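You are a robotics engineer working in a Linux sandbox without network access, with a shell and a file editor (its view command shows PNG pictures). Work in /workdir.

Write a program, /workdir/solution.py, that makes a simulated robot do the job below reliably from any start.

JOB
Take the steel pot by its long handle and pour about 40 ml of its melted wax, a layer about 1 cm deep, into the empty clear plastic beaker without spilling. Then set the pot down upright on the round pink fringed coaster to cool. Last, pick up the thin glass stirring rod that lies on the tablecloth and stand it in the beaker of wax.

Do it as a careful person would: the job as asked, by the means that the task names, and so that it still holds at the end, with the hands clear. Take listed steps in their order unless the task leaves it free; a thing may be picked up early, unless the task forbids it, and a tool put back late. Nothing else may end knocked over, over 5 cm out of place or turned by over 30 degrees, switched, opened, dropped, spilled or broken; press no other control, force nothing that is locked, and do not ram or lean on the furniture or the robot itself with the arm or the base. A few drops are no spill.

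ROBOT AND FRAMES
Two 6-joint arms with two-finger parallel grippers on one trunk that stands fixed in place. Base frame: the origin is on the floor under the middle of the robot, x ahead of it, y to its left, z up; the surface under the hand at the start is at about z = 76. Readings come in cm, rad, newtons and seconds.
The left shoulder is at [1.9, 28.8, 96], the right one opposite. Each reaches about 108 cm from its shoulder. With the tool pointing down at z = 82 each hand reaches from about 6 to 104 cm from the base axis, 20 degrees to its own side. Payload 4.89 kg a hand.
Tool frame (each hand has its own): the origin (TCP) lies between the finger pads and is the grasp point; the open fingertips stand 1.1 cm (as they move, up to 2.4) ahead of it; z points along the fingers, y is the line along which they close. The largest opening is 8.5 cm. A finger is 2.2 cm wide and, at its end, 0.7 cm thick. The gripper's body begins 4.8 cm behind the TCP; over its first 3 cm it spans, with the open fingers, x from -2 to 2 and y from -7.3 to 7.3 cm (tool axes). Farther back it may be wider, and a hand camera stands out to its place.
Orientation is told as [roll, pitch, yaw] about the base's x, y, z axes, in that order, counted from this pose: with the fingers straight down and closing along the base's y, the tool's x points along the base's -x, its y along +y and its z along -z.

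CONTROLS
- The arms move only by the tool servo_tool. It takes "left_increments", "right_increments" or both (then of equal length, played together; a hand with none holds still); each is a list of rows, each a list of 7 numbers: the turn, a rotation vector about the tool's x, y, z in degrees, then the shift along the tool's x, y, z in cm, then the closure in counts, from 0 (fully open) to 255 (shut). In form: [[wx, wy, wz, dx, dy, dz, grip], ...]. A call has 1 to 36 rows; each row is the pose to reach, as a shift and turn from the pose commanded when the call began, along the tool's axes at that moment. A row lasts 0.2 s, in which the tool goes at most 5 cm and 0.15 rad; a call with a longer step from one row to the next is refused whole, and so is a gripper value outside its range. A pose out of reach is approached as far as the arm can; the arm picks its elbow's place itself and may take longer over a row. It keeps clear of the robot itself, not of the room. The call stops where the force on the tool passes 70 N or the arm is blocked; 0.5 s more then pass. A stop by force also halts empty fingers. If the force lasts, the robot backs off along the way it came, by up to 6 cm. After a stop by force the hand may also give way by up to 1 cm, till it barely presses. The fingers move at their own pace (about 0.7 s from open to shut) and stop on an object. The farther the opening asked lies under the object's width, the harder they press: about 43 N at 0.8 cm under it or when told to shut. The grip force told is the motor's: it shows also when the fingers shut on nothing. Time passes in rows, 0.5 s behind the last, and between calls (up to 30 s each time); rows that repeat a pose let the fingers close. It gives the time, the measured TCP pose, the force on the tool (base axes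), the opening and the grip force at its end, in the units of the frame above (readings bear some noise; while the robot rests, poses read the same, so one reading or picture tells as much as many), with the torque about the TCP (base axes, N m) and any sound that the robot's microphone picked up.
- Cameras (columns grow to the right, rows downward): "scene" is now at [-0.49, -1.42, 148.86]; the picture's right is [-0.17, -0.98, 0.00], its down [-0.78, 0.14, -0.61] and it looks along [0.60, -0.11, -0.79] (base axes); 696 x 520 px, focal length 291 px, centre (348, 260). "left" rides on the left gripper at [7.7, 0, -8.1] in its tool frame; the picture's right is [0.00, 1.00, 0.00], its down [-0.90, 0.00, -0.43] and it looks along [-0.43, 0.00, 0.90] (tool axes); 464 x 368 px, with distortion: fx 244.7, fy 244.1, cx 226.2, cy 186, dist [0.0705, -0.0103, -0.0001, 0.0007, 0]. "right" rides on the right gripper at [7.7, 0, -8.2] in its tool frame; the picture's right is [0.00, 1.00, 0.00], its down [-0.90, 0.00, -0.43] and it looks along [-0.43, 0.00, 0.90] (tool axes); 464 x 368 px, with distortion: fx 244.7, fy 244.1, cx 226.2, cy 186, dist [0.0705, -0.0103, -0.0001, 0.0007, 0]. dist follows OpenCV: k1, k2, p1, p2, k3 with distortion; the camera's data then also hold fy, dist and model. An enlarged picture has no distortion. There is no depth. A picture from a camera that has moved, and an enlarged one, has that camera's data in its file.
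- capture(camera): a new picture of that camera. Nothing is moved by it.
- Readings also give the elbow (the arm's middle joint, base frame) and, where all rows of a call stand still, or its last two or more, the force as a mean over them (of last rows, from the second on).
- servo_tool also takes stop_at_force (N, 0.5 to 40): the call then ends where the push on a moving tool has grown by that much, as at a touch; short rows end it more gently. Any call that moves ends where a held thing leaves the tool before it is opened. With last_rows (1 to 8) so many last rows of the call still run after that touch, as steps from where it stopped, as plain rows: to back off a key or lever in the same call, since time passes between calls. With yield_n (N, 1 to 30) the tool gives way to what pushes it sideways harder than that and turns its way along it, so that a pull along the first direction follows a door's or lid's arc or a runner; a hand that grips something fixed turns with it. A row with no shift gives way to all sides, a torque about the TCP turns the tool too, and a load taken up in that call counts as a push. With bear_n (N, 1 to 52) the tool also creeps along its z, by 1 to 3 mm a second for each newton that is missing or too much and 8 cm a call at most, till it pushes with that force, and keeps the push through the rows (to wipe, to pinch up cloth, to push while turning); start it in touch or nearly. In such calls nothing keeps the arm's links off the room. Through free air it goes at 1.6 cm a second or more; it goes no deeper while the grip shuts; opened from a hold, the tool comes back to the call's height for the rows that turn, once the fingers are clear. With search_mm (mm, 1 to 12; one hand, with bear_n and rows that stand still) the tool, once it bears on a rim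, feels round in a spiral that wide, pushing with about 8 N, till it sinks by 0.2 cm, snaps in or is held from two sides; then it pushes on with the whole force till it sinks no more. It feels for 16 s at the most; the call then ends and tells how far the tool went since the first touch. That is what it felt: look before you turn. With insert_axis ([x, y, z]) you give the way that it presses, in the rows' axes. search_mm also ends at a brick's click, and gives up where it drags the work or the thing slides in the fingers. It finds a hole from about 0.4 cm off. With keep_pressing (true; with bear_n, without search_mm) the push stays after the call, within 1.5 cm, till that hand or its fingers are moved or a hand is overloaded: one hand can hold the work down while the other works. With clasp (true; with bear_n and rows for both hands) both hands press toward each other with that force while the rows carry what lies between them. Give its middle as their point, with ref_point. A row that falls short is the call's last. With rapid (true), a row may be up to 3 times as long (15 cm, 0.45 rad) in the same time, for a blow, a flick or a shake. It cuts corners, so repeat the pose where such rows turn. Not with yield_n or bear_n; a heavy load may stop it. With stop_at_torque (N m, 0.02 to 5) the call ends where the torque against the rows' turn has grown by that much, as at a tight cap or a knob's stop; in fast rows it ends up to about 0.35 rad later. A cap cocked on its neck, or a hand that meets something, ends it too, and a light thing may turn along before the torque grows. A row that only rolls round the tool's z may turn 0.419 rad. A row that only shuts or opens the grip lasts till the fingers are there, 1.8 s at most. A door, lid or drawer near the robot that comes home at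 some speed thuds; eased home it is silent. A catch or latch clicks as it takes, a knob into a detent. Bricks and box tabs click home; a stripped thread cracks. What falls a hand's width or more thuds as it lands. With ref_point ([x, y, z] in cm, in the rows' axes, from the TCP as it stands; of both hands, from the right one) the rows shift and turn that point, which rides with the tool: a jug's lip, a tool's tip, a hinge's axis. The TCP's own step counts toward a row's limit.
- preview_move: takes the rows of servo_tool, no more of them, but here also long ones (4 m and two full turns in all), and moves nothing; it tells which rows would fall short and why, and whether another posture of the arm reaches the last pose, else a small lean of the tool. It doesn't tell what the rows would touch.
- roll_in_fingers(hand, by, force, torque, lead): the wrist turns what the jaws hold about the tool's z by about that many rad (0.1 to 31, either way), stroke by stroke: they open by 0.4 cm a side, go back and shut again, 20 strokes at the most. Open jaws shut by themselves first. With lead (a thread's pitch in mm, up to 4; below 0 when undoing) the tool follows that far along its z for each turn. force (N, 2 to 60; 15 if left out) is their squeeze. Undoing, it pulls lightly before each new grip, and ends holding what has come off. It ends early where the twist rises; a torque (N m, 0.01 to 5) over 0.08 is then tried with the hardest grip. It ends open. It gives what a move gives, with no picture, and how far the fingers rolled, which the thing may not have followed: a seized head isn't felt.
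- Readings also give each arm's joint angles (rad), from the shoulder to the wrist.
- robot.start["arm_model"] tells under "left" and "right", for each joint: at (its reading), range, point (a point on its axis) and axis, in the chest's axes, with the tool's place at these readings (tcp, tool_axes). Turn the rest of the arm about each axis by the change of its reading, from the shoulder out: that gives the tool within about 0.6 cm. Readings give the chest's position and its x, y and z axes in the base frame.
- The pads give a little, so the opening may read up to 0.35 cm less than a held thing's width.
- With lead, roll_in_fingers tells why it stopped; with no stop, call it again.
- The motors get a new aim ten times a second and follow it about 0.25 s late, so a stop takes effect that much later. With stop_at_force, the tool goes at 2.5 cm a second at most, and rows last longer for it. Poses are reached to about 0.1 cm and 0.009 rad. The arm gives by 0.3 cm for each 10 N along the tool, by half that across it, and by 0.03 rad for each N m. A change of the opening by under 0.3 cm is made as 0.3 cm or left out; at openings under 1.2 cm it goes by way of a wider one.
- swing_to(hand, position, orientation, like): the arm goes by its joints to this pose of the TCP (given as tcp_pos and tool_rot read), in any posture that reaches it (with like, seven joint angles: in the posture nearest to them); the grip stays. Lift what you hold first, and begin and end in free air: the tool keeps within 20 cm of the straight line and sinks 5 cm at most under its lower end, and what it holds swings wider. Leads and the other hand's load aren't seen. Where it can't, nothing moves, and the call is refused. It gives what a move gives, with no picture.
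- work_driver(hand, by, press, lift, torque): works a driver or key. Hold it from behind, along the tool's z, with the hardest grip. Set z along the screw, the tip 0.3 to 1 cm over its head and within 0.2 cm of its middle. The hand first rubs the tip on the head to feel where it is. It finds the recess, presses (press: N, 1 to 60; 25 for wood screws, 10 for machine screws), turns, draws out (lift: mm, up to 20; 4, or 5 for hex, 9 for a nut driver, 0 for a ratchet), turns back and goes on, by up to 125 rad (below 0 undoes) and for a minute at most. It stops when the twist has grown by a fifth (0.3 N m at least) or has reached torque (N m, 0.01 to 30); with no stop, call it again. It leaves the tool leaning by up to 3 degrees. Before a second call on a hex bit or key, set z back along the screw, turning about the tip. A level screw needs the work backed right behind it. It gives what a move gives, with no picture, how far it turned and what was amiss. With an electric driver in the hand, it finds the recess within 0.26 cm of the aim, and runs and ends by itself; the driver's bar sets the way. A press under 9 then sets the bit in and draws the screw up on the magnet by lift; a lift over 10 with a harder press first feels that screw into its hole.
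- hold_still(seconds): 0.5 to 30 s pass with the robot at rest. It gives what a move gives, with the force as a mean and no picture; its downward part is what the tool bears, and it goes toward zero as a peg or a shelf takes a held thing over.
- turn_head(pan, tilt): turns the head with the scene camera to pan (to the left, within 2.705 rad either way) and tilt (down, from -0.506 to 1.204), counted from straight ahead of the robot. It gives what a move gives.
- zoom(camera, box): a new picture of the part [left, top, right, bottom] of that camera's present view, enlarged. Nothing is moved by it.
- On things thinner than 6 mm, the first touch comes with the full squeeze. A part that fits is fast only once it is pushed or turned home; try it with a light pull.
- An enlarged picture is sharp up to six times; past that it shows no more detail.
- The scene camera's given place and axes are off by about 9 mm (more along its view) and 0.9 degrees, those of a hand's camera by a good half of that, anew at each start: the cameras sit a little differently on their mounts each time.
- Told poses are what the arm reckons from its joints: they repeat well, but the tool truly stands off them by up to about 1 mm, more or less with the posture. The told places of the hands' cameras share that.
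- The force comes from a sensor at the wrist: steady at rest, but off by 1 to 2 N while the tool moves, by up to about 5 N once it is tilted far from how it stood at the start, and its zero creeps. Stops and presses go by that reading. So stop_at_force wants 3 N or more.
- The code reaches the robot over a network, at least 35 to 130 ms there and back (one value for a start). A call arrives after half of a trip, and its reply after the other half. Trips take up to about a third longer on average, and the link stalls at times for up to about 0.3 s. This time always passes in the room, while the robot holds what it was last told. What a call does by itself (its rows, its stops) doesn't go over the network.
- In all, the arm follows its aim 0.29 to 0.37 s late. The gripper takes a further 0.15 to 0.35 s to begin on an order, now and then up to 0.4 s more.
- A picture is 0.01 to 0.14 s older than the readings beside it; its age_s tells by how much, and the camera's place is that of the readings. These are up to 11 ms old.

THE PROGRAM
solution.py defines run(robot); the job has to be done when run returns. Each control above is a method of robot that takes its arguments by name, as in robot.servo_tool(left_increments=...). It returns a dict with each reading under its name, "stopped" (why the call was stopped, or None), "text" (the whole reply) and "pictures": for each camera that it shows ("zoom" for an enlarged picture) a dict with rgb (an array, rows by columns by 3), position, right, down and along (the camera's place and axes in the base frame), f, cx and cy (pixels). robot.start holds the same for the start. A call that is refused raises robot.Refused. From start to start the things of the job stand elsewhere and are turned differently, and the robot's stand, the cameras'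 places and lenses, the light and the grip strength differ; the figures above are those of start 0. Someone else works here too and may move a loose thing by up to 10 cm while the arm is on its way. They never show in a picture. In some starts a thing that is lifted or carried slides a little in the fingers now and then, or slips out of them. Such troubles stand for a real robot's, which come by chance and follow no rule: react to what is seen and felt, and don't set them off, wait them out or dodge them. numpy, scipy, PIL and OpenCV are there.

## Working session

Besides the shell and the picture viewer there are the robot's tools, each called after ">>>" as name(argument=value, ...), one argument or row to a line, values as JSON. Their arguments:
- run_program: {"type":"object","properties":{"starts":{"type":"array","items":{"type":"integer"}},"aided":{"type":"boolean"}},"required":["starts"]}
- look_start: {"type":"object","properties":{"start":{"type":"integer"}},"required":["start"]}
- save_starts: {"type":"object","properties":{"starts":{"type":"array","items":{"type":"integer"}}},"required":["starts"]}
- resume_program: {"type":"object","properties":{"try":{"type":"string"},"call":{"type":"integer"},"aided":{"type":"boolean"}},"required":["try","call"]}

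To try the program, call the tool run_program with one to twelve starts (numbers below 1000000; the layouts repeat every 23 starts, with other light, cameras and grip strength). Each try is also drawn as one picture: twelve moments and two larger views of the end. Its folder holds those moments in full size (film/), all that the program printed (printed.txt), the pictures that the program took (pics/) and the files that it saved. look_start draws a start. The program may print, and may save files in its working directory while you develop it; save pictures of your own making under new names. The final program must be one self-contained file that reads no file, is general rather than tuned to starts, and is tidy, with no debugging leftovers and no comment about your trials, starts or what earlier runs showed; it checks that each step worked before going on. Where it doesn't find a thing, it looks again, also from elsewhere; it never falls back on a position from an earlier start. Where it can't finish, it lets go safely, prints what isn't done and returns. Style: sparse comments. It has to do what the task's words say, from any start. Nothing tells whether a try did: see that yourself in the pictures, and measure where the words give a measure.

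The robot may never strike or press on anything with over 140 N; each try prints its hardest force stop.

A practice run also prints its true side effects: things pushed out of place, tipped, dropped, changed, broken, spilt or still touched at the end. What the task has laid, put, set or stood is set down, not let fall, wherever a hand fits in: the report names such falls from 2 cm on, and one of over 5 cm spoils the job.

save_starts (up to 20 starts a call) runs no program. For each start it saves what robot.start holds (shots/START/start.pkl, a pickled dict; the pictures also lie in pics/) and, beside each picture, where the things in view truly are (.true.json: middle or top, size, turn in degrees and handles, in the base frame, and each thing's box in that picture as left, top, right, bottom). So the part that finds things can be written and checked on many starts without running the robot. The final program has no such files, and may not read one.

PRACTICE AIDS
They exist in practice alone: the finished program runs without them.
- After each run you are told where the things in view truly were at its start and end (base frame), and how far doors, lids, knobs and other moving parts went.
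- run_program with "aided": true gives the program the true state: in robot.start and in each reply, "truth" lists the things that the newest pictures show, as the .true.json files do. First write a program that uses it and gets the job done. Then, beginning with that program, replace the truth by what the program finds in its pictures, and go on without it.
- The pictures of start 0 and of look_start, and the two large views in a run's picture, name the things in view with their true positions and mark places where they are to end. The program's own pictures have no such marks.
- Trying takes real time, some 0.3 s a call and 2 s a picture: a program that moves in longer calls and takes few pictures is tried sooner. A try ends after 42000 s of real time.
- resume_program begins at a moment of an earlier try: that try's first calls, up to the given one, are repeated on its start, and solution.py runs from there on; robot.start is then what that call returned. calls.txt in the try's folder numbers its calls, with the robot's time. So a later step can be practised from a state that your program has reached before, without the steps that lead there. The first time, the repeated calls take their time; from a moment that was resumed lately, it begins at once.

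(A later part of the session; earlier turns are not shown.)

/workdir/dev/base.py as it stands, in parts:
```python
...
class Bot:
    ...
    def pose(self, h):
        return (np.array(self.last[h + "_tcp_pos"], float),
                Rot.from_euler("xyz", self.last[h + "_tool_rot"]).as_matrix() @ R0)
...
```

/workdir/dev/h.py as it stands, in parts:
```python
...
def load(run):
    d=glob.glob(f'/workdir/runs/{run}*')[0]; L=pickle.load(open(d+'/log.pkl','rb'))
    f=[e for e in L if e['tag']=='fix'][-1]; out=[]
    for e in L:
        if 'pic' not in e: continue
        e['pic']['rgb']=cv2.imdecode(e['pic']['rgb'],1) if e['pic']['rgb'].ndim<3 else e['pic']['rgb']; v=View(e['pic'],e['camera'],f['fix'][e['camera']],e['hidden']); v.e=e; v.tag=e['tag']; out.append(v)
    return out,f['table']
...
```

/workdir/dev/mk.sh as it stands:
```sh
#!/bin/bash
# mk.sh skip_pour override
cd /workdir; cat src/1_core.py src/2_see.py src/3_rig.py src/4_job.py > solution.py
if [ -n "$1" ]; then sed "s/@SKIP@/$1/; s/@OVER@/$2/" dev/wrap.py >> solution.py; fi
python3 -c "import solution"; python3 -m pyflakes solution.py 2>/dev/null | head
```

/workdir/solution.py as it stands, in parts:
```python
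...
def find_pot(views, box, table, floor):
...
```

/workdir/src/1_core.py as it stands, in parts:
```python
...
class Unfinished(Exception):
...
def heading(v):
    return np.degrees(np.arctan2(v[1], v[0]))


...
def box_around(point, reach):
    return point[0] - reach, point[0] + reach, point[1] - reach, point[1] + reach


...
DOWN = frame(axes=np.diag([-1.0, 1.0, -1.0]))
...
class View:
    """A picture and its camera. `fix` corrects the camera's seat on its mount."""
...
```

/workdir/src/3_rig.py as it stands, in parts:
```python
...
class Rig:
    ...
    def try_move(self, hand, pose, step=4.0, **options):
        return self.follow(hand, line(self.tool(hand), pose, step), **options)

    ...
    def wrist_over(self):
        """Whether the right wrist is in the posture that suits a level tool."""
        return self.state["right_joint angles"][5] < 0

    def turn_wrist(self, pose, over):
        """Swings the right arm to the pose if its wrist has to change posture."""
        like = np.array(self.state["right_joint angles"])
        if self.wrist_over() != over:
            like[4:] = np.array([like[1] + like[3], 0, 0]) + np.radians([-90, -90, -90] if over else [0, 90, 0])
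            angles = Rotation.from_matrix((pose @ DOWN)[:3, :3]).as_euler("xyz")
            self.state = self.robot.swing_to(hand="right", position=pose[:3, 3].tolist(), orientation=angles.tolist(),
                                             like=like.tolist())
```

```bash
cd /workdir && python3 - <<'EOF'
p='src/3_rig.py'; s=open(p).read()
a=s.index('    def turn_wrist(')
s=s[:a]+'''    def turn_wrist(self, pose, over):
        """Swings the right arm to the pose if its wrist has to change posture, if need be by way of another spot."""
        if self.wrist_over() == over:
            return
        like = np.array(self.state["right_joint angles"])
        like[4:] = np.array([like[1] + like[3], 0, 0]) + np.radians([-90, -90, -90] if over else [0, 90, 0])
        angles = Rotation.from_matrix((pose @ DOWN)[:3, :3]).as_euler("xyz").tolist()
        for spot in (pose[:3, 3].tolist(), [56, -18, 108], [60, -25, 108], [62, -35, 112], [56, -5, 112]):
            try:
                self.state = self.robot.swing_to(hand="right", position=spot, orientation=angles, like=like.tolist())
            except self.robot.Refused:
                continue
            if self.wrist_over() == over:
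                self.try_move("right", pose)
                return
        raise Unfinished("the right wrist could not be turned")


'''
open(p,'w').write(s)
EOF
sed -n '/^def line/,/^def gap/p' src/1_core.py
cat > /tmp/x.py <<'EOF'


_run3=run
def run(robot):
    n=[0]
    class Proxy:
        def __getattr__(self,k): return getattr(robot,k)
        def swing_to(self,**k):
            n[0]+=1
            if n[0] in (1,3,4): print('forced refusal',np.round(k['position'])); return robot.swing_to(**dict(k,position=[300,0,100]))
            print('swing',np.round(k['position'])); return robot.swing_to(**k)
    _run3(Proxy())
EOF
dev/mk.sh 0 0; cat /tmp/x.py >> solution.py; python3 -c "import solution"
cat > /tmp/t7.py <<'EOF'
exec(open('/workdir/dev/h.py').read())
import json
from PIL import Image
fs=sorted(glob.glob('/workdir/runs/040_start137/pics/*_zoom.json'))[-2:]
vs=[]
for f in fs:
    c=json.load(open(f)); c['rgb']=np.array(Image.open(f[:-5]+'.png').convert('RGB')); vs.append(View(c,'x',np.zeros(6)))
for p,s in find_pot(vs,box_around([88,21],11.5),76,[]): print(p[:3,3],round(heading(p[:3,0])),round(s,2))
EOF
python3 /tmp/t7.py
```

```text
def line(start, end, step):
    """Poses from start to end that ease in and out and lie at most `step` apart."""
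    way, spin = end[:3, 3] - start[:3, 3], rotation_of(end @ inv(start))
    count = int(np.ceil(1.3 * max(norm(way) / step, norm(spin) / min(7, 2.5 * step), 0.1)))
    t = np.arange(1, count + 1) / count
    return [frame(start[:3, 3] + s * way, offset(np.r_[s * spin, 0, 0, 0])[:3, :3] @ start[:3, :3])
            for s in t - 0.28 * np.sin(2 * np.pi * t) / (2 * np.pi)]


def gap(points, others):
[85.29 21.21 82.03] -19 0.44
[85.79 21.27 81.7 ] 165 0.28
[85.23 21.2  81.96] 88 0.29
```

>>> run_program(
  starts=[137],
  aided=true,
)

```text
start 137: the program ran to its end; ended at 320 s after 261 calls; force stops 0; side effects: none; picture: runs/042_start137/film.png
truly, at the start (base frame, cm): melting pot middle [83.2, 22.4, 86.4], turned -109.0 degrees; plastic beaker middle [81.8, 4.5, 81.6], turned -132.0 degrees; fringed coaster middle [64.0, 13.3, 76.2], turned -67.0 degrees; glass stirring rod middle [48.0, -13.0, 76.2], turned -90.0 degrees; wax beaker top [81.8, 4.5, 77.5], turned -132.0 degrees; power strip switch middle [66.9, 36.3, 79.0], turned to 12.0 degrees (shut -12.0, open 12.0); empty tealight tin middle [79.9, 47.8, 87.0], turned -107.0 degrees; empty tealight tin middle [82.5, 40.6, 86.8], turned -93.0 degrees; empty tealight tin middle [80.0, 44.6, 85.5], turned -90.0 degrees; empty tealight tin middle [81.3, 40.2, 84.7], turned -74.0 degrees; hot plate plug middle [75.0, 36.3, 79.0], turned -90.0 degrees; empty tealight tin middle [80.3, 42.2, 84.0], turned -91.0 degrees; power strip middle [71.3, 36.3, 77.4], turned -90.0 degrees; empty tealight tin middle [85.1, 39.5, 87.2], turned -80.0 degrees; paper tissue middle [72.4, -10.2, 76.5], its own corners [[73.8, -5.4, 76.2], [73.4, -5.3, 76.2], [73.4, -5.4, 76.3], [73.8, -5.5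, 76.4]], 28% lying open; paper tissue middle [73.1, -11.3, 76.7], its own corners [[73.5, -6.4, 76.6], [73.1, -6.4, 76.6], [73.1, -6.4, 76.7], [73.5, -6.4, 76.7]], 29% lying open
truly, at the end (base frame, cm): melting pot middle [59.7, 14.6, 79.6], turned -103.0 degrees; plastic beaker middle [81.8, 4.5, 81.6], turned -132.0 degrees; fringed coaster middle [64.0, 13.3, 76.2], turned -67.0 degrees; glass stirring rod middle [83.0, 5.7, 84.2], turned -171.0 degrees; wax beaker top [81.8, 4.5, 77.5], turned -132.0 degrees; empty tealight tin middle [79.9, 47.8, 87.0], turned -107.0 degrees; power strip middle [71.3, 36.3, 77.4], turned -90.0 degrees; empty tealight tin middle [82.5, 40.6, 86.8], turned -93.0 degrees; hot plate plug middle [75.0, 36.3, 79.0], turned -90.0 degrees
truly, parts that move: power strip switch turns from -12 (shut) to 12 (open) degrees: 12 at the start, 12 to 12 on the way, 12 at the end; heat dial turns from 0 (shut) to 180 (open) degrees: 0 at the start, 0 to 0 on the way, 0 at the end
forced refusal [ 60.  19. 103.]
swing [ 56 -18 108]
The beaker holds about 38 ml of wax, 1.2 cm deep.
forced refusal [ 52. -34. 108.]
forced refusal [ 56 -18 108]
swing [ 60 -25 108]
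[230]   MOVED glass stirring rod [48.0, -13.0, 76.2] -> [47.0, -19.2, 76.2] -90.0 -91.0 90 at take_rod tcp [ 54. -13.  96.]
depth 1.16 tilt 46.3
```

```bash
cd /workdir && dev/mk.sh && echo "debug words: $(grep -c 'truth\|pickle\|dev wrapper\|forced\|open(' solution.py)"; awk 'length>120' solution.py; wc -l solution.py; diff src/solution_v2.py.bak solution.py; cp solution.py src/solution_v3.py.bak; tail -22 solution.py; python3 -c "
print([(n,n%23) for n in (206,210,218,226,207,209,212,216,219,221,223,228)])"
```

```text
debug words: 0
1394 solution.py
717c717,719
<         """Swings the right arm to the pose if its wrist has to change posture."""
---
>         """Swings the right arm to the pose if its wrist has to change posture, if need be by way of another spot."""
>         if self.wrist_over() == over:
>             return
719,723c721,731
<         if self.wrist_over() != over:
<             like[4:] = np.array([like[1] + like[3], 0, 0]) + np.radians([-90, -90, -90] if over else [0, 90, 0])
<             angles = Rotation.from_matrix((pose @ DOWN)[:3, :3]).as_euler("xyz")
<             self.state = self.robot.swing_to(hand="right", position=pose[:3, 3].tolist(), orientation=angles.tolist(),
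<                                              like=like.tolist())
---
>         like[4:] = np.array([like[1] + like[3], 0, 0]) + np.radians([-90, -90, -90] if over else [0, 90, 0])
>         angles = Rotation.from_matrix((pose @ DOWN)[:3, :3]).as_euler("xyz").tolist()
>         for spot in (pose[:3, 3].tolist(), [56, -18, 108], [60, -25, 108], [62, -35, 112], [56, -5, 112]):
>             try:
>                 self.state = self.robot.swing_to(hand="right", position=spot, orientation=angles, like=like.tolist())
>             except self.robot.Refused:
>                 continue
>             if self.wrist_over() == over:
>                 self.try_move("right", pose)
>                 return
>         raise Unfinished("the right wrist could not be turned")
        elif self.carried == "rod":
            self.put_rod_back()
        self.rig.travel("left", PARKED["left"], self.table + 26, exact=False)
        self.stand_back()


def run(robot):
    job = Job(robot)
    steps = [("pour the wax", job.pour_wax), ("set the pot on the coaster", job.set_pot_on_coaster),
             ("stand the rod in the beaker", job.stand_rod),
             ("see that the pot is still on the coaster", lambda: job.pot_on_coaster() or job.set_pot_on_coaster())]
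    try:
        job.get_ready()
        while steps:
            job.achieve(steps[0][1])
            steps.pop(0)
    except (Unfinished, robot.Refused) as trouble:
        print(f"Not done: {', '.join(name for name, _ in steps)}. Stopped because {trouble}.")
    try:
        job.finish()
    except (Unfinished, robot.Refused) as trouble:
        print(f"The hands are not put away: {trouble}.")
[(206, 22), (210, 3), (218, 11), (226, 19), (207, 0), (209, 2), (212, 5), (216, 9), (219, 12), (221, 14), (223, 16), (228, 21)]
```

>>> run_program(
  starts=[206,210,218,226,207,209,212,216,219,221,223,228],
)

```text
start 206: the program ran to its end; ended at 300 s after 246 calls; force stops 0; side effects: none; picture: runs/043_start206/film.png
truly, at the start (base frame, cm): melting pot middle [83.2, 22.4, 86.4], turned -109.0 degrees; plastic beaker middle [81.8, 4.5, 81.6], turned -132.0 degrees; fringed coaster middle [64.0, 13.3, 76.2], turned -67.0 degrees; glass stirring rod middle [48.0, -13.0, 76.2], turned -90.0 degrees; wax beaker top [81.8, 4.5, 77.5], turned -132.0 degrees; paper tissue middle [73.1, -11.4, 76.7], its own corners [[73.5, -6.4, 76.6], [73.1, -6.4, 76.6], [73.1, -6.4, 76.7], [73.5, -6.5, 76.7]], 29% lying open; paper tissue middle [72.4, -10.2, 76.5], its own corners [[73.8, -5.4, 76.2], [73.4, -5.4, 76.2], [73.4, -5.4, 76.3], [73.8, -5.5, 76.4]], 28% lying open; paper tissue middle [72.3, -8.7, 76.2], its own corners [[74.5, -4.2, 76.0], [74.1, -4.1, 76.1], [74.0, -4.1, 76.1], [74.4, -4.3, 76.2]], 29% lying open; wicked tealight tin middle [81.7, -18.1, 77.0], turned 4.0 degrees; wicked tealight tin middle [85.6, -18.1, 77.0], turned 17.0 degrees; wicked tealight tin middle [84.8, -14.3, 77.1], turned -157.0 degrees; wicked tealight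 tin middle [84.4, -10.3, 77.0], turned -57.0 degrees; wicked tealight tin middle [82.5, -6.8, 77.0], turned 126.0 degrees; glass votive candle middle [88.9, -33.0, 78.6], turned -84.0 degrees; wick holder stick middle [89.7, -20.6, 77.3], turned -164.0 degrees; white tealight middle [89.3, -16.9, 76.7], turned -63.0 degrees
truly, at the end (base frame, cm): melting pot middle [59.7, 15.0, 79.6], turned -104.0 degrees; plastic beaker middle [81.8, 4.5, 81.6], turned -132.0 degrees; fringed coaster middle [64.0, 13.3, 76.2], turned -67.0 degrees; glass stirring rod middle [83.1, 5.6, 84.2], turned 146.0 degrees; wax beaker top [81.8, 4.5, 77.5], turned -132.0 degrees; power strip switch middle [66.9, 36.2, 79.0], turned to 12.0 degrees (shut -12.0, open 12.0); empty tealight tin middle [79.9, 47.8, 87.0], turned -107.0 degrees; power strip middle [71.3, 36.3, 77.4], turned -90.0 degrees; empty tealight tin middle [82.5, 40.6, 86.8], turned -93.0 degrees; hot plate plug middle [75.0, 36.3, 79.0], turned -90.0 degrees
truly, parts that move: power strip switch turns from -12 (shut) to 12 (open) degrees: 12 at the start, 12 to 12 on the way, 12 at the end; heat dial turns from 0 (shut) to 180 (open) degrees: 0 at the start, 0 to 0 on the way, 0 at the end
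The beaker holds about 42 ml of wax, 1.3 cm deep.

start 210: the program ran to its end; ended at 317 s after 248 calls; force stops 0; side effects: none; picture: runs/043_start210/film.png
truly, at the start (base frame, cm): melting pot middle [78.2, 22.4, 86.4], turned -109.0 degrees; plastic beaker middle [76.8, 4.5, 81.6], turned -132.0 degrees; fringed coaster middle [42.8, 15.2, 76.2], turned -174.0 degrees; glass stirring rod middle [43.0, -13.0, 76.2], turned -90.0 degrees; wax beaker top [76.8, 4.5, 77.5], turned -132.0 degrees; power strip switch middle [61.9, 36.3, 79.0], turned to 12.0 degrees (shut -12.0, open 12.0); hot plate plug middle [70.0, 36.3, 79.0], turned -90.0 degrees; empty tealight tin middle [77.5, 40.6, 86.8], turned -93.0 degrees; paper tissue middle [68.1, -11.3, 76.7], its own corners [[68.5, -6.4, 76.6], [68.1, -6.4, 76.6], [68.1, -6.4, 76.7], [68.5, -6.4, 76.7]], 29% lying open; paper tissue middle [67.4, -10.2, 76.5], its own corners [[68.8, -5.4, 76.2], [68.4, -5.3, 76.2], [68.4, -5.4, 76.3], [68.8, -5.5, 76.4]], 28% lying open; empty tealight tin middle [76.3, 40.2, 84.7], turned -74.0 degrees; power strip middle [66.3, 36.3, 77.4], turned -90.0 degrees; empty tealight tin middle [80.1, 39.5, 87.2], turned -80.0 degrees; hot plate cord middle [63.8, 30.7, 74.9]; paper tissue middle [67.3, -8.7, 76.2], its own corners [[69.5, -4.2, 76.0], [69.1, -4.1, 76.1], [69.0, -4.1, 76.1], [69.4, -4.3, 76.2]], 29% lying open
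truly, at the end (base frame, cm): melting pot middle [38.3, 15.8, 79.6], turned -94.0 degrees; plastic beaker middle [76.8, 4.5, 81.6], turned -132.0 degrees; fringed coaster middle [42.8, 15.2, 76.2], turned -174.0 degrees; glass stirring rod middle [78.0, 5.7, 84.2], turned -171.0 degrees; wax beaker top [76.8, 4.5, 77.5], turned -132.0 degrees; power strip switch middle [61.9, 36.3, 79.0], turned to 12.0 degrees (shut -12.0, open 12.0); empty tealight tin middle [74.9, 47.8, 87.0], turned -107.0 degrees; empty tealight tin middle [75.0, 44.6, 85.5], turned -90.0 degrees; empty tealight tin middle [77.5, 40.6, 86.8], turned -93.0 degrees; hot plate plug middle [70.0, 36.3, 79.0], turned -90.0 degrees; power strip middle [66.3, 36.3, 77.4], turned -90.0 degrees; empty tealight tin middle [80.1, 39.5, 87.2], turned -80.0 degrees; empty tealight tin middle [78.6, 45.2, 86.0], turned 172.0 degrees; empty tealight tin middle [82.9, 41.6, 87.8], turned -76.0 degrees; empty tealight tin middle [82.1, 46.7, 87.3], turned -89.0 degrees; empty tealight tin middle [80.9, 48.2, 85.9], turned -103.0 degrees
truly, parts that move: power strip switch turns from -12 (shut) to 12 (open) degrees: 12 at the start, 12 to 12 on the way, 12 at the end; heat dial turns from 0 (shut) to 180 (open) degrees: 0 at the start, 0 to 0 on the way, 0 at the end
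The beaker holds about 36 ml of wax, 1.1 cm deep.

start 218: the program ran to its end; ended at 382 s after 401 calls; force stops 0; side effects: none; picture: runs/043_start218/film.png
truly, at the start (base frame, cm): melting pot middle [78.2, 17.4, 86.4], turned -109.0 degrees; plastic beaker middle [76.8, -0.5, 81.6], turned -132.0 degrees; fringed coaster middle [37.7, 1.8, 76.2], turned -6.0 degrees; glass stirring rod middle [43.0, -18.0, 76.2], turned -90.0 degrees; wax beaker top [76.8, -0.5, 77.5], turned -132.0 degrees; empty tealight tin middle [77.5, 35.6, 86.8], turned -93.0 degrees; power strip switch middle [61.9, 31.2, 79.0], turned to 12.0 degrees (shut -12.0, open 12.0); empty tealight tin middle [80.1, 34.5, 87.2], turned -80.0 degrees; empty tealight tin middle [76.3, 35.2, 84.7], turned -74.0 degrees; hot plate plug middle [70.0, 31.3, 79.0], turned -90.0 degrees; empty tealight tin middle [75.3, 37.2, 84.0], turned -91.0 degrees; empty tealight tin middle [75.0, 39.6, 85.5], turned -90.0 degrees; empty tealight tin middle [74.9, 42.8, 87.0], turned -107.0 degrees; power strip middle [66.3, 31.3, 77.4], turned -90.0 degrees; empty tealight tin middle [82.9, 36.5, 87.8], turned -76.0 degrees; empty tealight tin middle [80.9, 37.0, 85.8], turned -88.0 degrees
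truly, at the end (base frame, cm): melting pot middle [32.9, 1.8, 79.6], turned -84.0 degrees; plastic beaker middle [76.8, -0.5, 81.6], turned -132.0 degrees; fringed coaster middle [37.7, 1.8, 76.2], turned -6.0 degrees; glass stirring rod middle [78.1, 0.7, 84.2], turned -171.0 degrees; wax beaker top [76.8, -0.5, 77.5], turned -132.0 degrees; empty tealight tin middle [74.9, 42.8, 87.0], turned -107.0 degrees; power strip switch middle [61.9, 31.2, 79.0], turned to 12.0 degrees (shut -12.0, open 12.0); empty tealight tin middle [75.0, 39.6, 85.5], turned -90.0 degrees; empty tealight tin middle [77.5, 35.6, 86.8], turned -93.0 degrees; empty tealight tin middle [78.6, 40.2, 86.0], turned 172.0 degrees; hot plate plug middle [70.0, 31.3, 79.0], turned -90.0 degrees; empty tealight tin middle [80.1, 34.5, 87.2], turned -80.0 degrees; power strip middle [66.3, 31.3, 77.4], turned -90.0 degrees; empty tealight tin middle [82.1, 41.7, 87.3], turned -89.0 degrees; empty tealight tin middle [80.9, 43.1, 85.9], turned -103.0 degrees; empty tealight tin middle [82.9, 36.5, 87.8], turned -76.0 degrees
truly, parts that move: power strip switch turns from -12 (shut) to 12 (open) degrees: 12 at the start, 12 to 12 on the way, 12 at the end; heat dial turns from 0 (shut) to 180 (open) degrees: 0 at the start, 0 to 0 on the way, 0 at the end
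The beaker holds about 40 ml of wax, 1.2 cm deep.

start 226: the program ran to its end; ended at 438 s after 350 calls; force stops 0; side effects: none; picture: runs/043_start226/film.png
truly, at the start (base frame, cm): melting pot middle [83.2, 12.4, 86.4], turned -109.0 degrees; plastic beaker middle [81.8, -5.5, 81.6], turned -132.0 degrees; fringed coaster middle [48.0, -11.3, 76.2], turned -75.0 degrees; glass stirring rod middle [48.0, -23.0, 76.2], turned -90.0 degrees; wax beaker top [81.8, -5.5, 77.5], turned -132.0 degrees; power strip switch middle [66.9, 26.3, 79.0], turned to 12.0 degrees (shut -12.0, open 12.0); hot plate cord middle [68.8, 20.7, 74.9]; hot plate plug middle [75.0, 26.3, 79.0], turned -90.0 degrees; power strip middle [71.3, 26.3, 77.4], turned -90.0 degrees; empty tealight tin middle [82.5, 30.6, 86.8], turned -93.0 degrees; empty tealight tin middle [80.0, 34.6, 85.5], turned -90.0 degrees; empty tealight tin middle [85.1, 29.5, 87.2], turned -80.0 degrees; empty tealight tin middle [79.9, 37.8, 87.0], turned -107.0 degrees; empty tealight tin middle [83.6, 35.2, 86.0], turned 172.0 degrees; empty tealight tin middle [87.9, 31.5, 87.8], turned -76.0 degrees; heat dial middle [83.6, 5.0, 78.2], turned to 0.0 degrees (shut 0.0, open 180.0)
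truly, at the end (base frame, cm): melting pot middle [44.0, -8.6, 79.6], turned -114.0 degrees; plastic beaker middle [81.8, -5.5, 81.6], turned -132.0 degrees; fringed coaster middle [48.0, -11.3, 76.2], turned -75.0 degrees; glass stirring rod middle [82.9, -4.2, 84.2], turned 109.0 degrees; wax beaker top [81.8, -5.5, 77.5], turned -132.0 degrees; empty tealight tin middle [79.9, 37.8, 87.0], turned -107.0 degrees; power strip switch middle [66.9, 26.3, 79.0], turned to 12.0 degrees (shut -12.0, open 12.0)
truly, parts that move: power strip switch turns from -12 (shut) to 12 (open) degrees: 12 at the start, 12 to 12 on the way, 12 at the end; heat dial turns from 0 (shut) to 180 (open) degrees: 0 at the start, 0 to 0 on the way, 0 at the end
The beaker holds about 40 ml of wax, 1.2 cm deep.
Trouble: the rod slipped out of the fingers.
Trouble: the rod slipped out of the fingers.

start 207: the program ran to its end; ended at 331 s after 289 calls; force stops 0; side effects: none; picture: runs/043_start207/film.png
truly, at the start (base frame, cm): melting pot middle [78.2, 12.4, 86.4], turned -109.0 degrees; plastic beaker middle [76.8, -5.5, 81.6], turned -132.0 degrees; fringed coaster middle [52.3, -2.5, 76.2], turned 61.0 degrees; glass stirring rod middle [43.0, -23.0, 76.2], turned -90.0 degrees; wax beaker top [76.8, -5.5, 77.5], turned -132.0 degrees; power strip switch middle [61.9, 26.2, 79.0], turned to 12.0 degrees (shut -12.0, open 12.0); paper tissue middle [68.1, -21.4, 76.7], its own corners [[68.5, -16.4, 76.6], [68.1, -16.4, 76.6], [68.1, -16.4, 76.7], [68.5, -16.5, 76.7]], 29% lying open; wicked tealight tin middle [76.7, -28.1, 77.0], turned 4.0 degrees; empty tealight tin middle [77.5, 30.6, 86.8], turned -93.0 degrees; glass votive candle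 middle [83.9, -43.0, 78.6], turned -84.0 degrees; paper tissue middle [67.4, -20.2, 76.5], its own corners [[68.8, -15.4, 76.2], [68.4, -15.4, 76.2], [68.4, -15.4, 76.3], [68.8, -15.5, 76.4]], 28% lying open; empty tealight tin middle [76.3, 30.2, 84.7], turned -74.0 degrees; hot plate plug middle [70.0, 26.3, 79.0], turned -90.0 degrees; glass votive candle middle [83.1, -48.2, 78.6], turned -48.0 degrees; empty tealight tin middle [80.1, 29.5, 87.2], turned -80.0 degrees; empty tealight tin middle [75.3, 32.2, 84.0], turned -91.0 degrees
truly, at the end (base frame, cm): melting pot middle [47.7, -1.2, 79.6], turned -104.0 degrees; plastic beaker middle [76.8, -5.5, 81.6], turned -132.0 degrees; fringed coaster middle [52.3, -2.5, 76.2], turned 61.0 degrees; glass stirring rod middle [78.1, -4.4, 84.2], turned 146.0 degrees; wax beaker top [76.8, -5.5, 77.5], turned -132.0 degrees; empty tealight tin middle [74.9, 37.8, 87.0], turned -107.0 degrees; empty tealight tin middle [75.0, 34.6, 85.5], turned -90.0 degrees; power strip switch middle [61.9, 26.2, 79.0], turned to 12.0 degrees (shut -12.0, open 12.0); empty tealight tin middle [77.5, 30.6, 86.8], turned -93.0 degrees; empty tealight tin middle [78.6, 35.2, 86.0], turned 172.0 degrees; empty tealight tin middle [80.1, 29.5, 87.2], turned -80.0 degrees; empty tealight tin middle [80.9, 38.1, 85.9], turned -103.0 degrees; empty tealight tin middle [82.1, 36.7, 87.3], turned -89.0 degrees; hot plate plug middle [70.0, 26.3, 79.0], turned -90.0 degrees; power strip middle [66.3, 26.3, 77.4], turned -90.0 degrees
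truly, parts that move: power strip switch turns from -12 (shut) to 12 (open) degrees: 12 at the start, 12 to 12 on the way, 12 at the end; heat dial turns from 0 (shut) to 180 (open) degrees: 0 at the start, 0 to 0 on the way, 0 at the end
The beaker holds about 41 ml of wax, 1.2 cm deep.

start 209: the program ran to its end; ended at 313 s after 238 calls; force stops 0; side effects: none; picture: runs/043_start209/film.png
truly, at the start (base frame, cm): melting pot middle [82.3, 16.1, 86.4], turned -90.0 degrees; plastic beaker middle [81.8, -0.5, 81.6], turned -132.0 degrees; fringed coaster middle [57.0, -3.2, 76.2], turned 155.0 degrees; glass stirring rod middle [48.0, -18.0, 76.2], turned -90.0 degrees; wax beaker top [81.8, -0.5, 77.5], turned -132.0 degrees; empty tealight tin middle [82.5, 35.6, 86.8], turned -93.0 degrees; empty tealight tin middle [79.9, 42.8, 87.0], turned -107.0 degrees; empty tealight tin middle [81.3, 35.2, 84.7], turned -74.0 degrees; empty tealight tin middle [80.0, 39.6, 85.5], turned -90.0 degrees; empty tealight tin middle [85.1, 34.5, 87.2], turned -80.0 degrees; empty tealight tin middle [80.3, 37.2, 84.0], turned -91.0 degrees; power strip switch middle [66.9, 31.2, 79.0], turned to 12.0 degrees (shut -12.0, open 12.0); hot plate plug middle [75.0, 31.3, 79.0], turned -90.0 degrees; empty tealight tin middle [83.6, 40.2, 86.0], turned 172.0 degrees; empty tealight tin middle [87.9, 36.5, 87.8], turned -76.0 degrees; empty tealight tin middle [81.8, 43.3, 85.7], turned -103.0 degrees
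truly, at the end (base frame, cm): melting pot middle [52.4, -1.7, 79.6], turned -104.0 degrees; plastic beaker middle [81.8, -0.5, 81.6], turned -132.0 degrees; fringed coaster middle [57.0, -3.2, 76.2], turned 155.0 degrees; glass stirring rod middle [83.0, 0.7, 84.2], turned -171.0 degrees; wax beaker top [81.8, -0.5, 77.5], turned -132.0 degrees; power strip switch middle [66.9, 31.2, 79.0], turned to 12.0 degrees (shut -12.0, open 12.0); empty tealight tin middle [79.9, 42.8, 87.0], turned -107.0 degrees
truly, parts that move: power strip switch turns from -12 (shut) to 12 (open) degrees: 12 at the start, 12 to 12 on the way, 12 at the end; heat dial turns from 0 (shut) to 180 (open) degrees: 0 at the start, 0 to 0 on the way, 0 at the end
The beaker holds about 37 ml of wax, 1.1 cm deep.

start 212: the program ran to its end; ended at 315 s after 247 calls; force stops 0; side effects: none; picture: runs/043_start212/film.png
truly, at the start (base frame, cm): melting pot middle [83.2, 17.4, 86.4], turned -109.0 degrees; plastic beaker middle [81.8, -0.5, 81.6], turned -132.0 degrees; fringed coaster middle [53.6, -10.4, 76.2], turned -6.0 degrees; glass stirring rod middle [48.0, -18.0, 76.2], turned -90.0 degrees; wax beaker top [81.8, -0.5, 77.5], turned -132.0 degrees; power strip switch middle [66.9, 31.2, 79.0], turned to 12.0 degrees (shut -12.0, open 12.0); hot plate plug middle [75.0, 31.3, 79.0], turned -90.0 degrees; power strip middle [71.3, 31.3, 77.4], turned -90.0 degrees; hot plate cord middle [68.8, 25.7, 74.9]; paper tissue middle [73.1, -16.4, 76.7], its own corners [[73.5, -11.4, 76.6], [73.1, -11.4, 76.6], [73.1, -11.4, 76.7], [73.5, -11.5, 76.7]], 29% lying open; paper tissue middle [72.4, -15.2, 76.5], its own corners [[73.8, -10.4, 76.2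], [73.4, -10.4, 76.2], [73.4, -10.4, 76.3], [73.8, -10.5, 76.4]], 28% lying open; empty tealight tin middle [82.5, 35.6, 86.8], turned -93.0 degrees; empty tealight tin middle [81.3, 35.2, 84.7], turned -74.0 degrees; paper tissue middle [72.3, -13.7, 76.2], its own corners [[74.5, -9.2, 76.0], [74.1, -9.1, 76.1], [74.0, -9.1, 76.1], [74.4, -9.3, 76.2]], 29% lying open; empty tealight tin middle [80.3, 37.2, 84.0], turned -91.0 degrees; empty tealight tin middle [80.0, 39.6, 85.5], turned -90.0 degrees
truly, at the end (base frame, cm): melting pot middle [49.1, -8.0, 79.6], turned -104.0 degrees; plastic beaker middle [81.8, -0.5, 81.6], turned -132.0 degrees; fringed coaster middle [53.6, -10.4, 76.2], turned -6.0 degrees; glass stirring rod middle [83.1, 0.6, 84.2], turned 146.0 degrees; wax beaker top [81.8, -0.5, 77.5], turned -132.0 degrees; power strip switch middle [66.9, 31.2, 79.0], turned to 12.0 degrees (shut -12.0, open 12.0); empty tealight tin middle [79.9, 42.8, 87.0], turned -107.0 degrees; empty tealight tin middle [80.0, 39.6, 85.5], turned -90.0 degrees
truly, parts that move: power strip switch turns from -12 (shut) to 12 (open) degrees: 12 at the start, 12 to 12 on the way, 12 at the end; heat dial turns from 0 (shut) to 180 (open) degrees: 0 at the start, 0 to 0 on the way, 0 at the end
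The beaker holds about 38 ml of wax, 1.2 cm deep.

start 216: the program ran to its end; ended at 333 s after 292 calls; force stops 0; side effects: none; picture: runs/043_start216/film.png
truly, at the start (base frame, cm): melting pot middle [78.2, 12.4, 86.4], turned -109.0 degrees; plastic beaker middle [76.8, -5.5, 81.6], turned -132.0 degrees; fringed coaster middle [57.3, -1.4, 76.2], turned 87.0 degrees; glass stirring rod middle [43.0, -23.0, 76.2], turned -90.0 degrees; wax beaker top [76.8, -5.5, 77.5], turned -132.0 degrees
truly, at the end (base frame, cm): melting pot middle [52.9, 0.0, 79.6], turned -105.0 degrees; plastic beaker middle [76.8, -5.5, 81.6], turned -132.0 degrees; fringed coaster middle [57.3, -1.4, 76.2], turned 87.0 degrees; glass stirring rod middle [78.1, -4.3, 84.2], turned 145.0 degrees; wax beaker top [76.8, -5.5, 77.5], turned -132.0 degrees; empty tealight tin middle [74.9, 37.8, 87.0], turned -107.0 degrees; empty tealight tin middle [75.0, 34.6, 85.5], turned -90.0 degrees; power strip switch middle [61.9, 26.3, 79.0], turned to 12.0 degrees (shut -12.0, open 12.0); empty tealight tin middle [77.5, 30.6, 86.8], turned -93.0 degrees; empty tealight tin middle [78.6, 35.2, 86.0], turned 172.0 degrees; empty tealight tin middle [80.1, 29.5, 87.2], turned -80.0 degrees; empty tealight tin middle [80.9, 38.2, 85.9], turned -103.0 degrees; empty tealight tin middle [82.1, 36.7, 87.3], turned -89.0 degrees; hot plate plug middle [70.0, 26.3, 79.0], turned -90.0 degrees; power strip middle [66.3, 26.3, 77.4], turned -90.0 degrees
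truly, parts that move: power strip switch turns from -12 (shut) to 12 (open) degrees: 12 at the start, 12 to 12 on the way, 12 at the end; heat dial turns from 0 (shut) to 180 (open) degrees: 0 at the start, 0 to 0 on the way, 0 at the end
The beaker holds about 38 ml of wax, 1.1 cm deep.
Trouble: the rod slipped out of the fingers.

start 219: the program ran to its end; ended at 310 s after 246 calls; force stops 0; side effects: none; picture: runs/043_start219/film.png
truly, at the start (base frame, cm): melting pot middle [88.2, 22.4, 86.4], turned -109.0 degrees; plastic beaker middle [86.8, 4.5, 81.6], turned -132.0 degrees; fringed coaster middle [57.3, -3.9, 76.2], turned 138.0 degrees; glass stirring rod middle [53.0, -13.0, 76.2], turned -90.0 degrees; wax beaker top [86.8, 4.5, 77.5], turned -132.0 degrees
truly, at the end (base frame, cm): melting pot middle [52.9, -1.8, 79.6], turned -105.0 degrees; plastic beaker middle [86.8, 4.5, 81.6], turned -132.0 degrees; fringed coaster middle [57.3, -3.9, 76.2], turned 138.0 degrees; glass stirring rod middle [88.1, 5.6, 84.2], turned 145.0 degrees; wax beaker top [86.8, 4.5, 77.5], turned -132.0 degrees; power strip switch middle [71.9, 36.2, 79.0], turned to 12.0 degrees (shut -12.0, open 12.0)
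truly, parts that move: power strip switch turns from -12 (shut) to 12 (open) degrees: 12 at the start, 12 to 12 on the way, 12 at the end; heat dial turns from 0 (shut) to 180 (open) degrees: 0 at the start, 0 to 0 on the way, 0 at the end
The beaker holds about 37 ml of wax, 1.1 cm deep.

start 221: the program ran to its end; ended at 322 s after 247 calls; force stops 0; side effects: none; picture: runs/043_start221/film.png
truly, at the start (base frame, cm): melting pot middle [83.2, 22.4, 86.4], turned -109.0 degrees; plastic beaker middle [81.8, 4.5, 81.6], turned -132.0 degrees; fringed coaster middle [63.6, 2.5, 76.2], turned 68.0 degrees; glass stirring rod middle [48.0, -13.0, 76.2], turned -90.0 degrees; wax beaker top [81.8, 4.5, 77.5], turned -132.0 degrees
truly, at the end (base frame, cm): melting pot middle [59.6, 4.6, 79.6], turned -115.0 degrees; plastic beaker middle [81.8, 4.5, 81.6], turned -132.0 degrees; fringed coaster middle [63.6, 2.5, 76.2], turned 68.0 degrees; glass stirring rod middle [83.0, 5.7, 84.2], turned 146.0 degrees; wax beaker top [81.8, 4.5, 77.5], turned -132.0 degrees; power strip switch middle [66.9, 36.2, 79.0], turned to 12.0 degrees (shut -12.0, open 12.0); empty tealight tin middle [79.9, 47.8, 87.0], turned -107.0 degrees; empty tealight tin middle [80.0, 44.6, 85.5], turned -90.0 degrees; power strip middle [71.3, 36.3, 77.4], turned -90.0 degrees; empty tealight tin middle [82.5, 40.6, 86.8], turned -93.0 degrees; hot plate plug middle [75.0, 36.3, 79.0], turned -90.0 degrees
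truly, parts that move: power strip switch turns from -12 (shut) to 12 (open) degrees: 12 at the start, 12 to 12 on the way, 12 at the end; heat dial turns from 0 (shut) to 180 (open) degrees: 0 at the start, 0 to 0 on the way, 0 at the end
The beaker holds about 42 ml of wax, 1.3 cm deep.

start 223: the program ran to its end; ended at 337 s after 270 calls; force stops 0; side effects: none; picture: runs/043_start223/film.png
truly, at the start (base frame, cm): melting pot middle [78.2, 17.4, 86.4], turned -109.0 degrees; plastic beaker middle [76.8, -0.5, 81.6], turned -132.0 degrees; fringed coaster middle [50.1, -6.5, 76.2], turned -4.0 degrees; glass stirring rod middle [43.0, -18.0, 76.2], turned -90.0 degrees; wax beaker top [76.8, -0.5, 77.5], turned -132.0 degrees; empty tealight tin middle [77.5, 35.6, 86.8], turned -93.0 degrees; empty tealight tin middle [80.1, 34.5, 87.2], turned -80.0 degrees; empty tealight tin middle [76.3, 35.2, 84.7], turned -74.0 degrees; empty tealight tin middle [74.9, 42.8, 87.0], turned -107.0 degrees; empty tealight tin middle [75.0, 39.6, 85.5], turned -90.0 degrees; empty tealight tin middle [75.3, 37.2, 84.0], turned -91.0 degrees; empty tealight tin middle [82.9, 36.5, 87.8], turned -76.0 degrees; power strip switch middle [61.9, 31.2, 79.0], turned to 12.0 degrees (shut -12.0, open 12.0); hot plate plug middle [70.0, 31.3, 79.0], turned -90.0 degrees; empty tealight tin middle [78.6, 40.2, 86.0], turned 172.0 degrees; empty tealight tin middle [80.9, 37.0, 85.8], turned -88.0 degrees
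truly, at the end (base frame, cm): melting pot middle [45.6, -4.4, 79.6], turned -104.0 degrees; plastic beaker middle [76.8, -0.5, 81.6], turned -132.0 degrees; fringed coaster middle [50.1, -6.5, 76.2], turned -4.0 degrees; glass stirring rod middle [78.2, 0.5, 84.2], turned -171.0 degrees; wax beaker top [76.8, -0.5, 77.5], turned -132.0 degrees; empty tealight tin middle [74.9, 42.8, 87.0], turned -107.0 degrees; power strip switch middle [61.9, 31.2, 79.0], turned to 12.0 degrees (shut -12.0, open 12.0); empty tealight tin middle [75.0, 39.6, 85.5], turned -90.0 degrees; empty tealight tin middle [77.5, 35.6, 86.8], turned -93.0 degrees; empty tealight tin middle [78.6, 40.2, 86.0], turned 172.0 degrees; hot plate plug middle [70.0, 31.3, 79.0], turned -90.0 degrees; empty tealight tin middle [80.1, 34.5, 87.2], turned -80.0 degrees; power strip middle [66.3, 31.3, 77.4], turned -90.0 degrees; empty tealight tin middle [82.1, 41.7, 87.3], turned -89.0 degrees; empty tealight tin middle [80.9, 43.1, 85.9], turned -103.0 degrees; empty tealight tin middle [82.9, 36.5, 87.8], turned -76.0 degrees
truly, parts that move: power strip switch turns from -12 (shut) to 12 (open) degrees: 12 at the start, 12 to 12 on the way, 12 at the end; heat dial turns from 0 (shut) to 180 (open) degrees: 0 at the start, 0 to 0 on the way, 0 at the end
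The beaker holds about 37 ml of wax, 1.1 cm deep.
Trouble: the rod slipped out of the fingers.

start 228: the program ran to its end; ended at 346 s after 275 calls; force stops 0; side effects: none; picture: runs/043_start228/film.png
truly, at the start (base frame, cm): melting pot middle [78.2, 17.4, 86.4], turned -109.0 degrees; plastic beaker middle [76.8, -0.5, 81.6], turned -132.0 degrees; fringed coaster middle [54.5, -4.8, 76.2], turned -19.0 degrees; glass stirring rod middle [43.0, -18.0, 76.2], turned -90.0 degrees; wax beaker top [76.8, -0.5, 77.5], turned -132.0 degrees; power strip switch middle [61.9, 31.2, 79.0], turned to 12.0 degrees (shut -12.0, open 12.0); hot plate plug middle [70.0, 31.3, 79.0], turned -90.0 degrees; empty tealight tin middle [77.5, 35.6, 86.8], turned -93.0 degrees; empty tealight tin middle [76.3, 35.2, 84.7], turned -74.0 degrees; empty tealight tin middle [80.1, 34.5, 87.2], turned -80.0 degrees; power strip middle [66.3, 31.3, 77.4], turned -90.0 degrees; hot plate cord middle [63.8, 25.7, 74.9]; empty tealight tin middle [75.0, 39.6, 85.5], turned -90.0 degrees; empty tealight tin middle [74.9, 42.8, 87.0], turned -107.0 degrees; paper tissue middle [68.1, -16.4, 76.7], its own corners [[68.5, -11.4, 76.6], [68.1, -11.4, 76.6], [68.1, -11.4, 76.7], [68.5, -11.5, 76.7]], 29% lying open; paper tissue middle [67.4, -15.2, 76.5], its own corners [[68.8, -10.4, 76.2], [68.4, -10.4, 76.2], [68.4, -10.4, 76.3], [68.8, -10.5, 76.4]], 28% lying open
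truly, at the end (base frame, cm): melting pot middle [49.8, -3.5, 79.6], turned -102.0 degrees; plastic beaker middle [76.8, -0.5, 81.6], turned -132.0 degrees; fringed coaster middle [54.5, -4.8, 76.2], turned -19.0 degrees; glass stirring rod middle [78.2, 0.5, 84.2], turned -171.0 degrees; wax beaker top [76.8, -0.5, 77.5], turned -132.0 degrees; empty tealight tin middle [74.9, 42.8, 87.0], turned -107.0 degrees; power strip switch middle [61.9, 31.2, 79.0], turned to 12.0 degrees (shut -12.0, open 12.0); empty tealight tin middle [75.0, 39.6, 85.5], turned -90.0 degrees; empty tealight tin middle [77.5, 35.6, 86.8], turned -93.0 degrees; empty tealight tin middle [78.6, 40.2, 86.0], turned 172.0 degrees; hot plate plug middle [70.0, 31.3, 79.0], turned -90.0 degrees; empty tealight tin middle [80.1, 34.5, 87.2], turned -80.0 degrees; power strip middle [66.3, 31.3, 77.4], turned -90.0 degrees; empty tealight tin middle [82.1, 41.7, 87.3], turned -89.0 degrees; empty tealight tin middle [80.9, 43.1, 85.9], turned -103.0 degrees; empty tealight tin middle [82.9, 36.5, 87.8], turned -76.0 degrees
truly, parts that move: power strip switch turns from -12 (shut) to 12 (open) degrees: 12 at the start, 12 to 12 on the way, 12 at the end; heat dial turns from 0 (shut) to 180 (open) degrees: 0 at the start, 0 to 0 on the way, 0 at the end
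The beaker holds about 38 ml of wax, 1.2 cm deep.
```

```bash
cd /workdir && cmp solution.py src/solution_v3.py.bak && echo same && wc -l solution.py && python3 -c "import ast;ast.parse(open('solution.py').read())" && grep -n -E "open\(|pickle|truth|imwrite|\.save\(|np\.load" solution.py; grep -n "#" solution.py | head -80; cat /tmp/end.py; python3 /tmp/end.py 043; ls
```

```text
same
1394 solution.py
115:# The pot's frame: origin under the bowl's middle, x from the handle to the bowl.
130:# ---------------------------------------------------------------- cameras
284:# ---------------------------------------------------------------- finding things
318:# The rod's frame: origin at its middle, x towards the end that is gripped.
584:# ---------------------------------------------------------------- the robot
734:# ---------------------------------------------------------------- the job
742:# One finger above the flat handle and one below. Its tail lies by the palm, which backs it when the pot is tilted.
818:    # ------------------------------------------------------------ looking
934:    # ------------------------------------------------------------ carrying
989:    # ------------------------------------------------------------ the pot
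1063:    # ------------------------------------------------------------ pouring
1133:    # ------------------------------------------------------------ the coaster
1191:    # ------------------------------------------------------------ the rod
1356:    # ------------------------------------------------------------ the whole
import sys,glob,json,os
exec(open('/workdir/dev/h.py').read())
runs=sorted(glob.glob('/workdir/runs/%s_*'%sys.argv[1]))
A=[];B=[]
for d in runs:
    js=sorted(glob.glob(d+'/pics/*_zoom.json'))
    last=None
    for j in js[::-1]:
        c=json.load(open(j))
        al=np.array(c['along']); pos=np.array(c['position'])
        if pos[2]<105 and al[2]>-0.55 and pos[1]>10: last=j; break
    im=cv2.imread(last[:-5]+'.png'); h,w=im.shape[:2]; im=cv2.resize(im[:,w//2-h//3:w//2+h//3],(230,345)); cv2.putText(im,d.split('start')[1],(4,18),0,.6,(0,0,255),2); A.append(im)
    sc=[j for j in js if json.load(open(j))['position'][2]>140][-2]
    im=cv2.imread(sc[:-5]+'.png'); h,w=im.shape[:2]; im=cv2.resize(im[:,w//2-h//2:w//2+h//2],(230,230)); B.append(im)
T=[np.vstack(p) for p in zip(A,B)]
while len(T)%6: T.append(T[0]*0)
cv2.imwrite('/tmp/a.png',np.vstack([np.hstack(T[i:i+6]) for i in range(0,len(T),6)]))
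dev
pics
runs
shots
solution.py
src
src_old1
src_old2
src_old3
src_old4
start0
view
```

View /tmp/a.png

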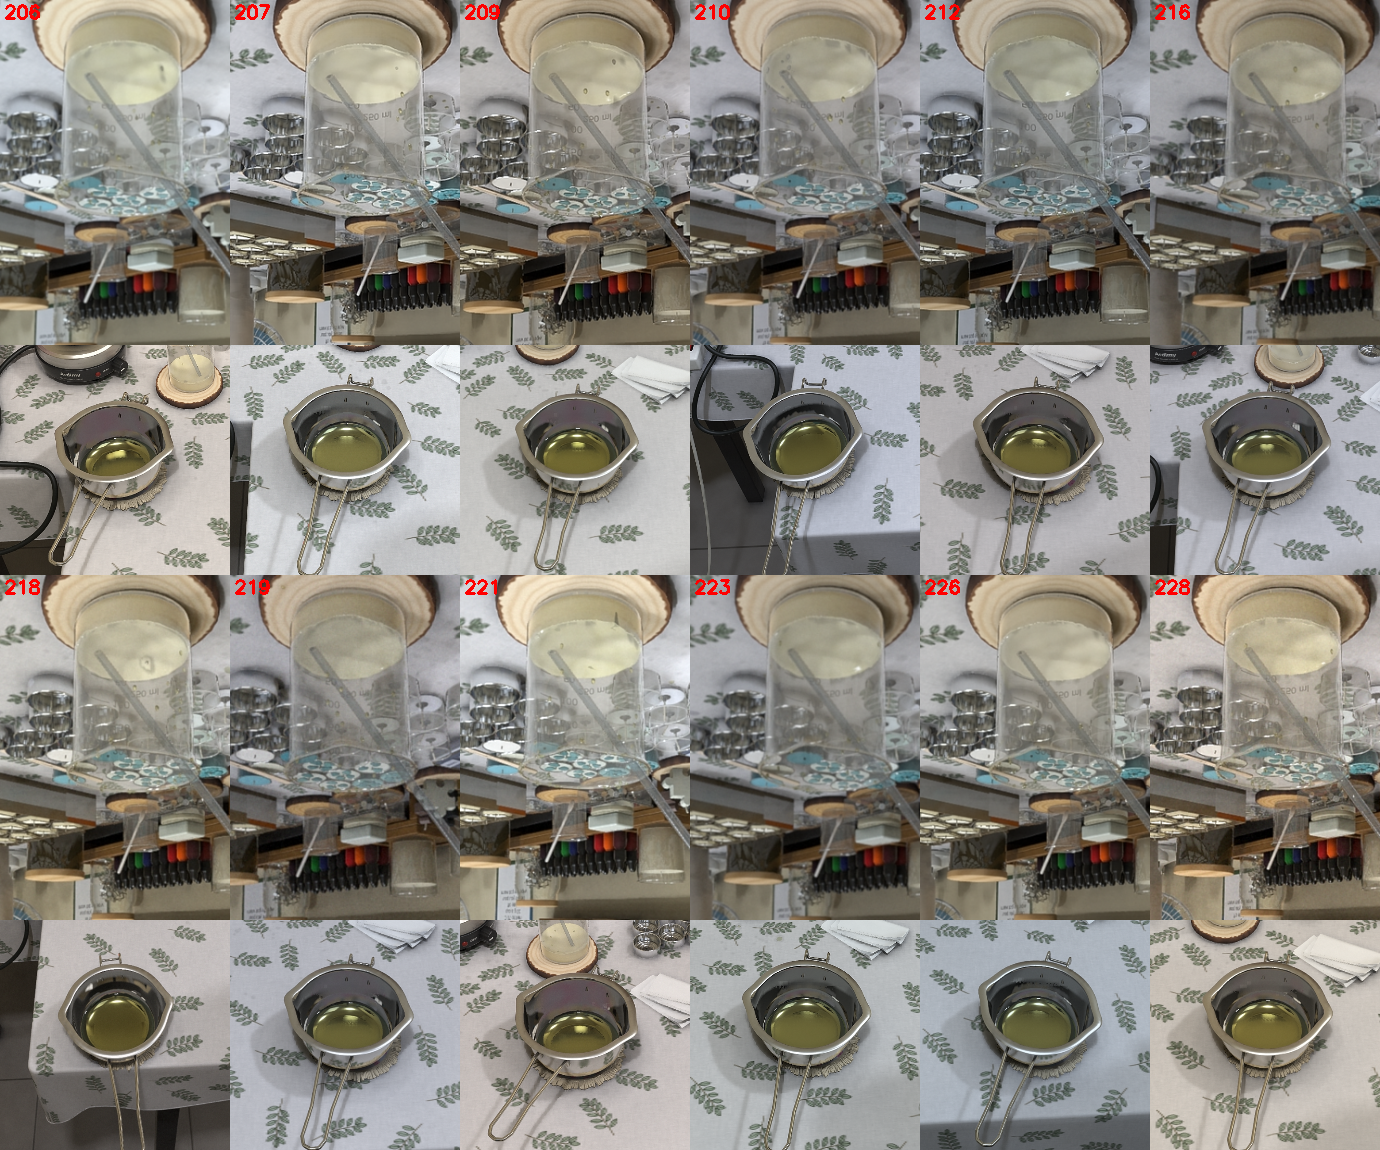

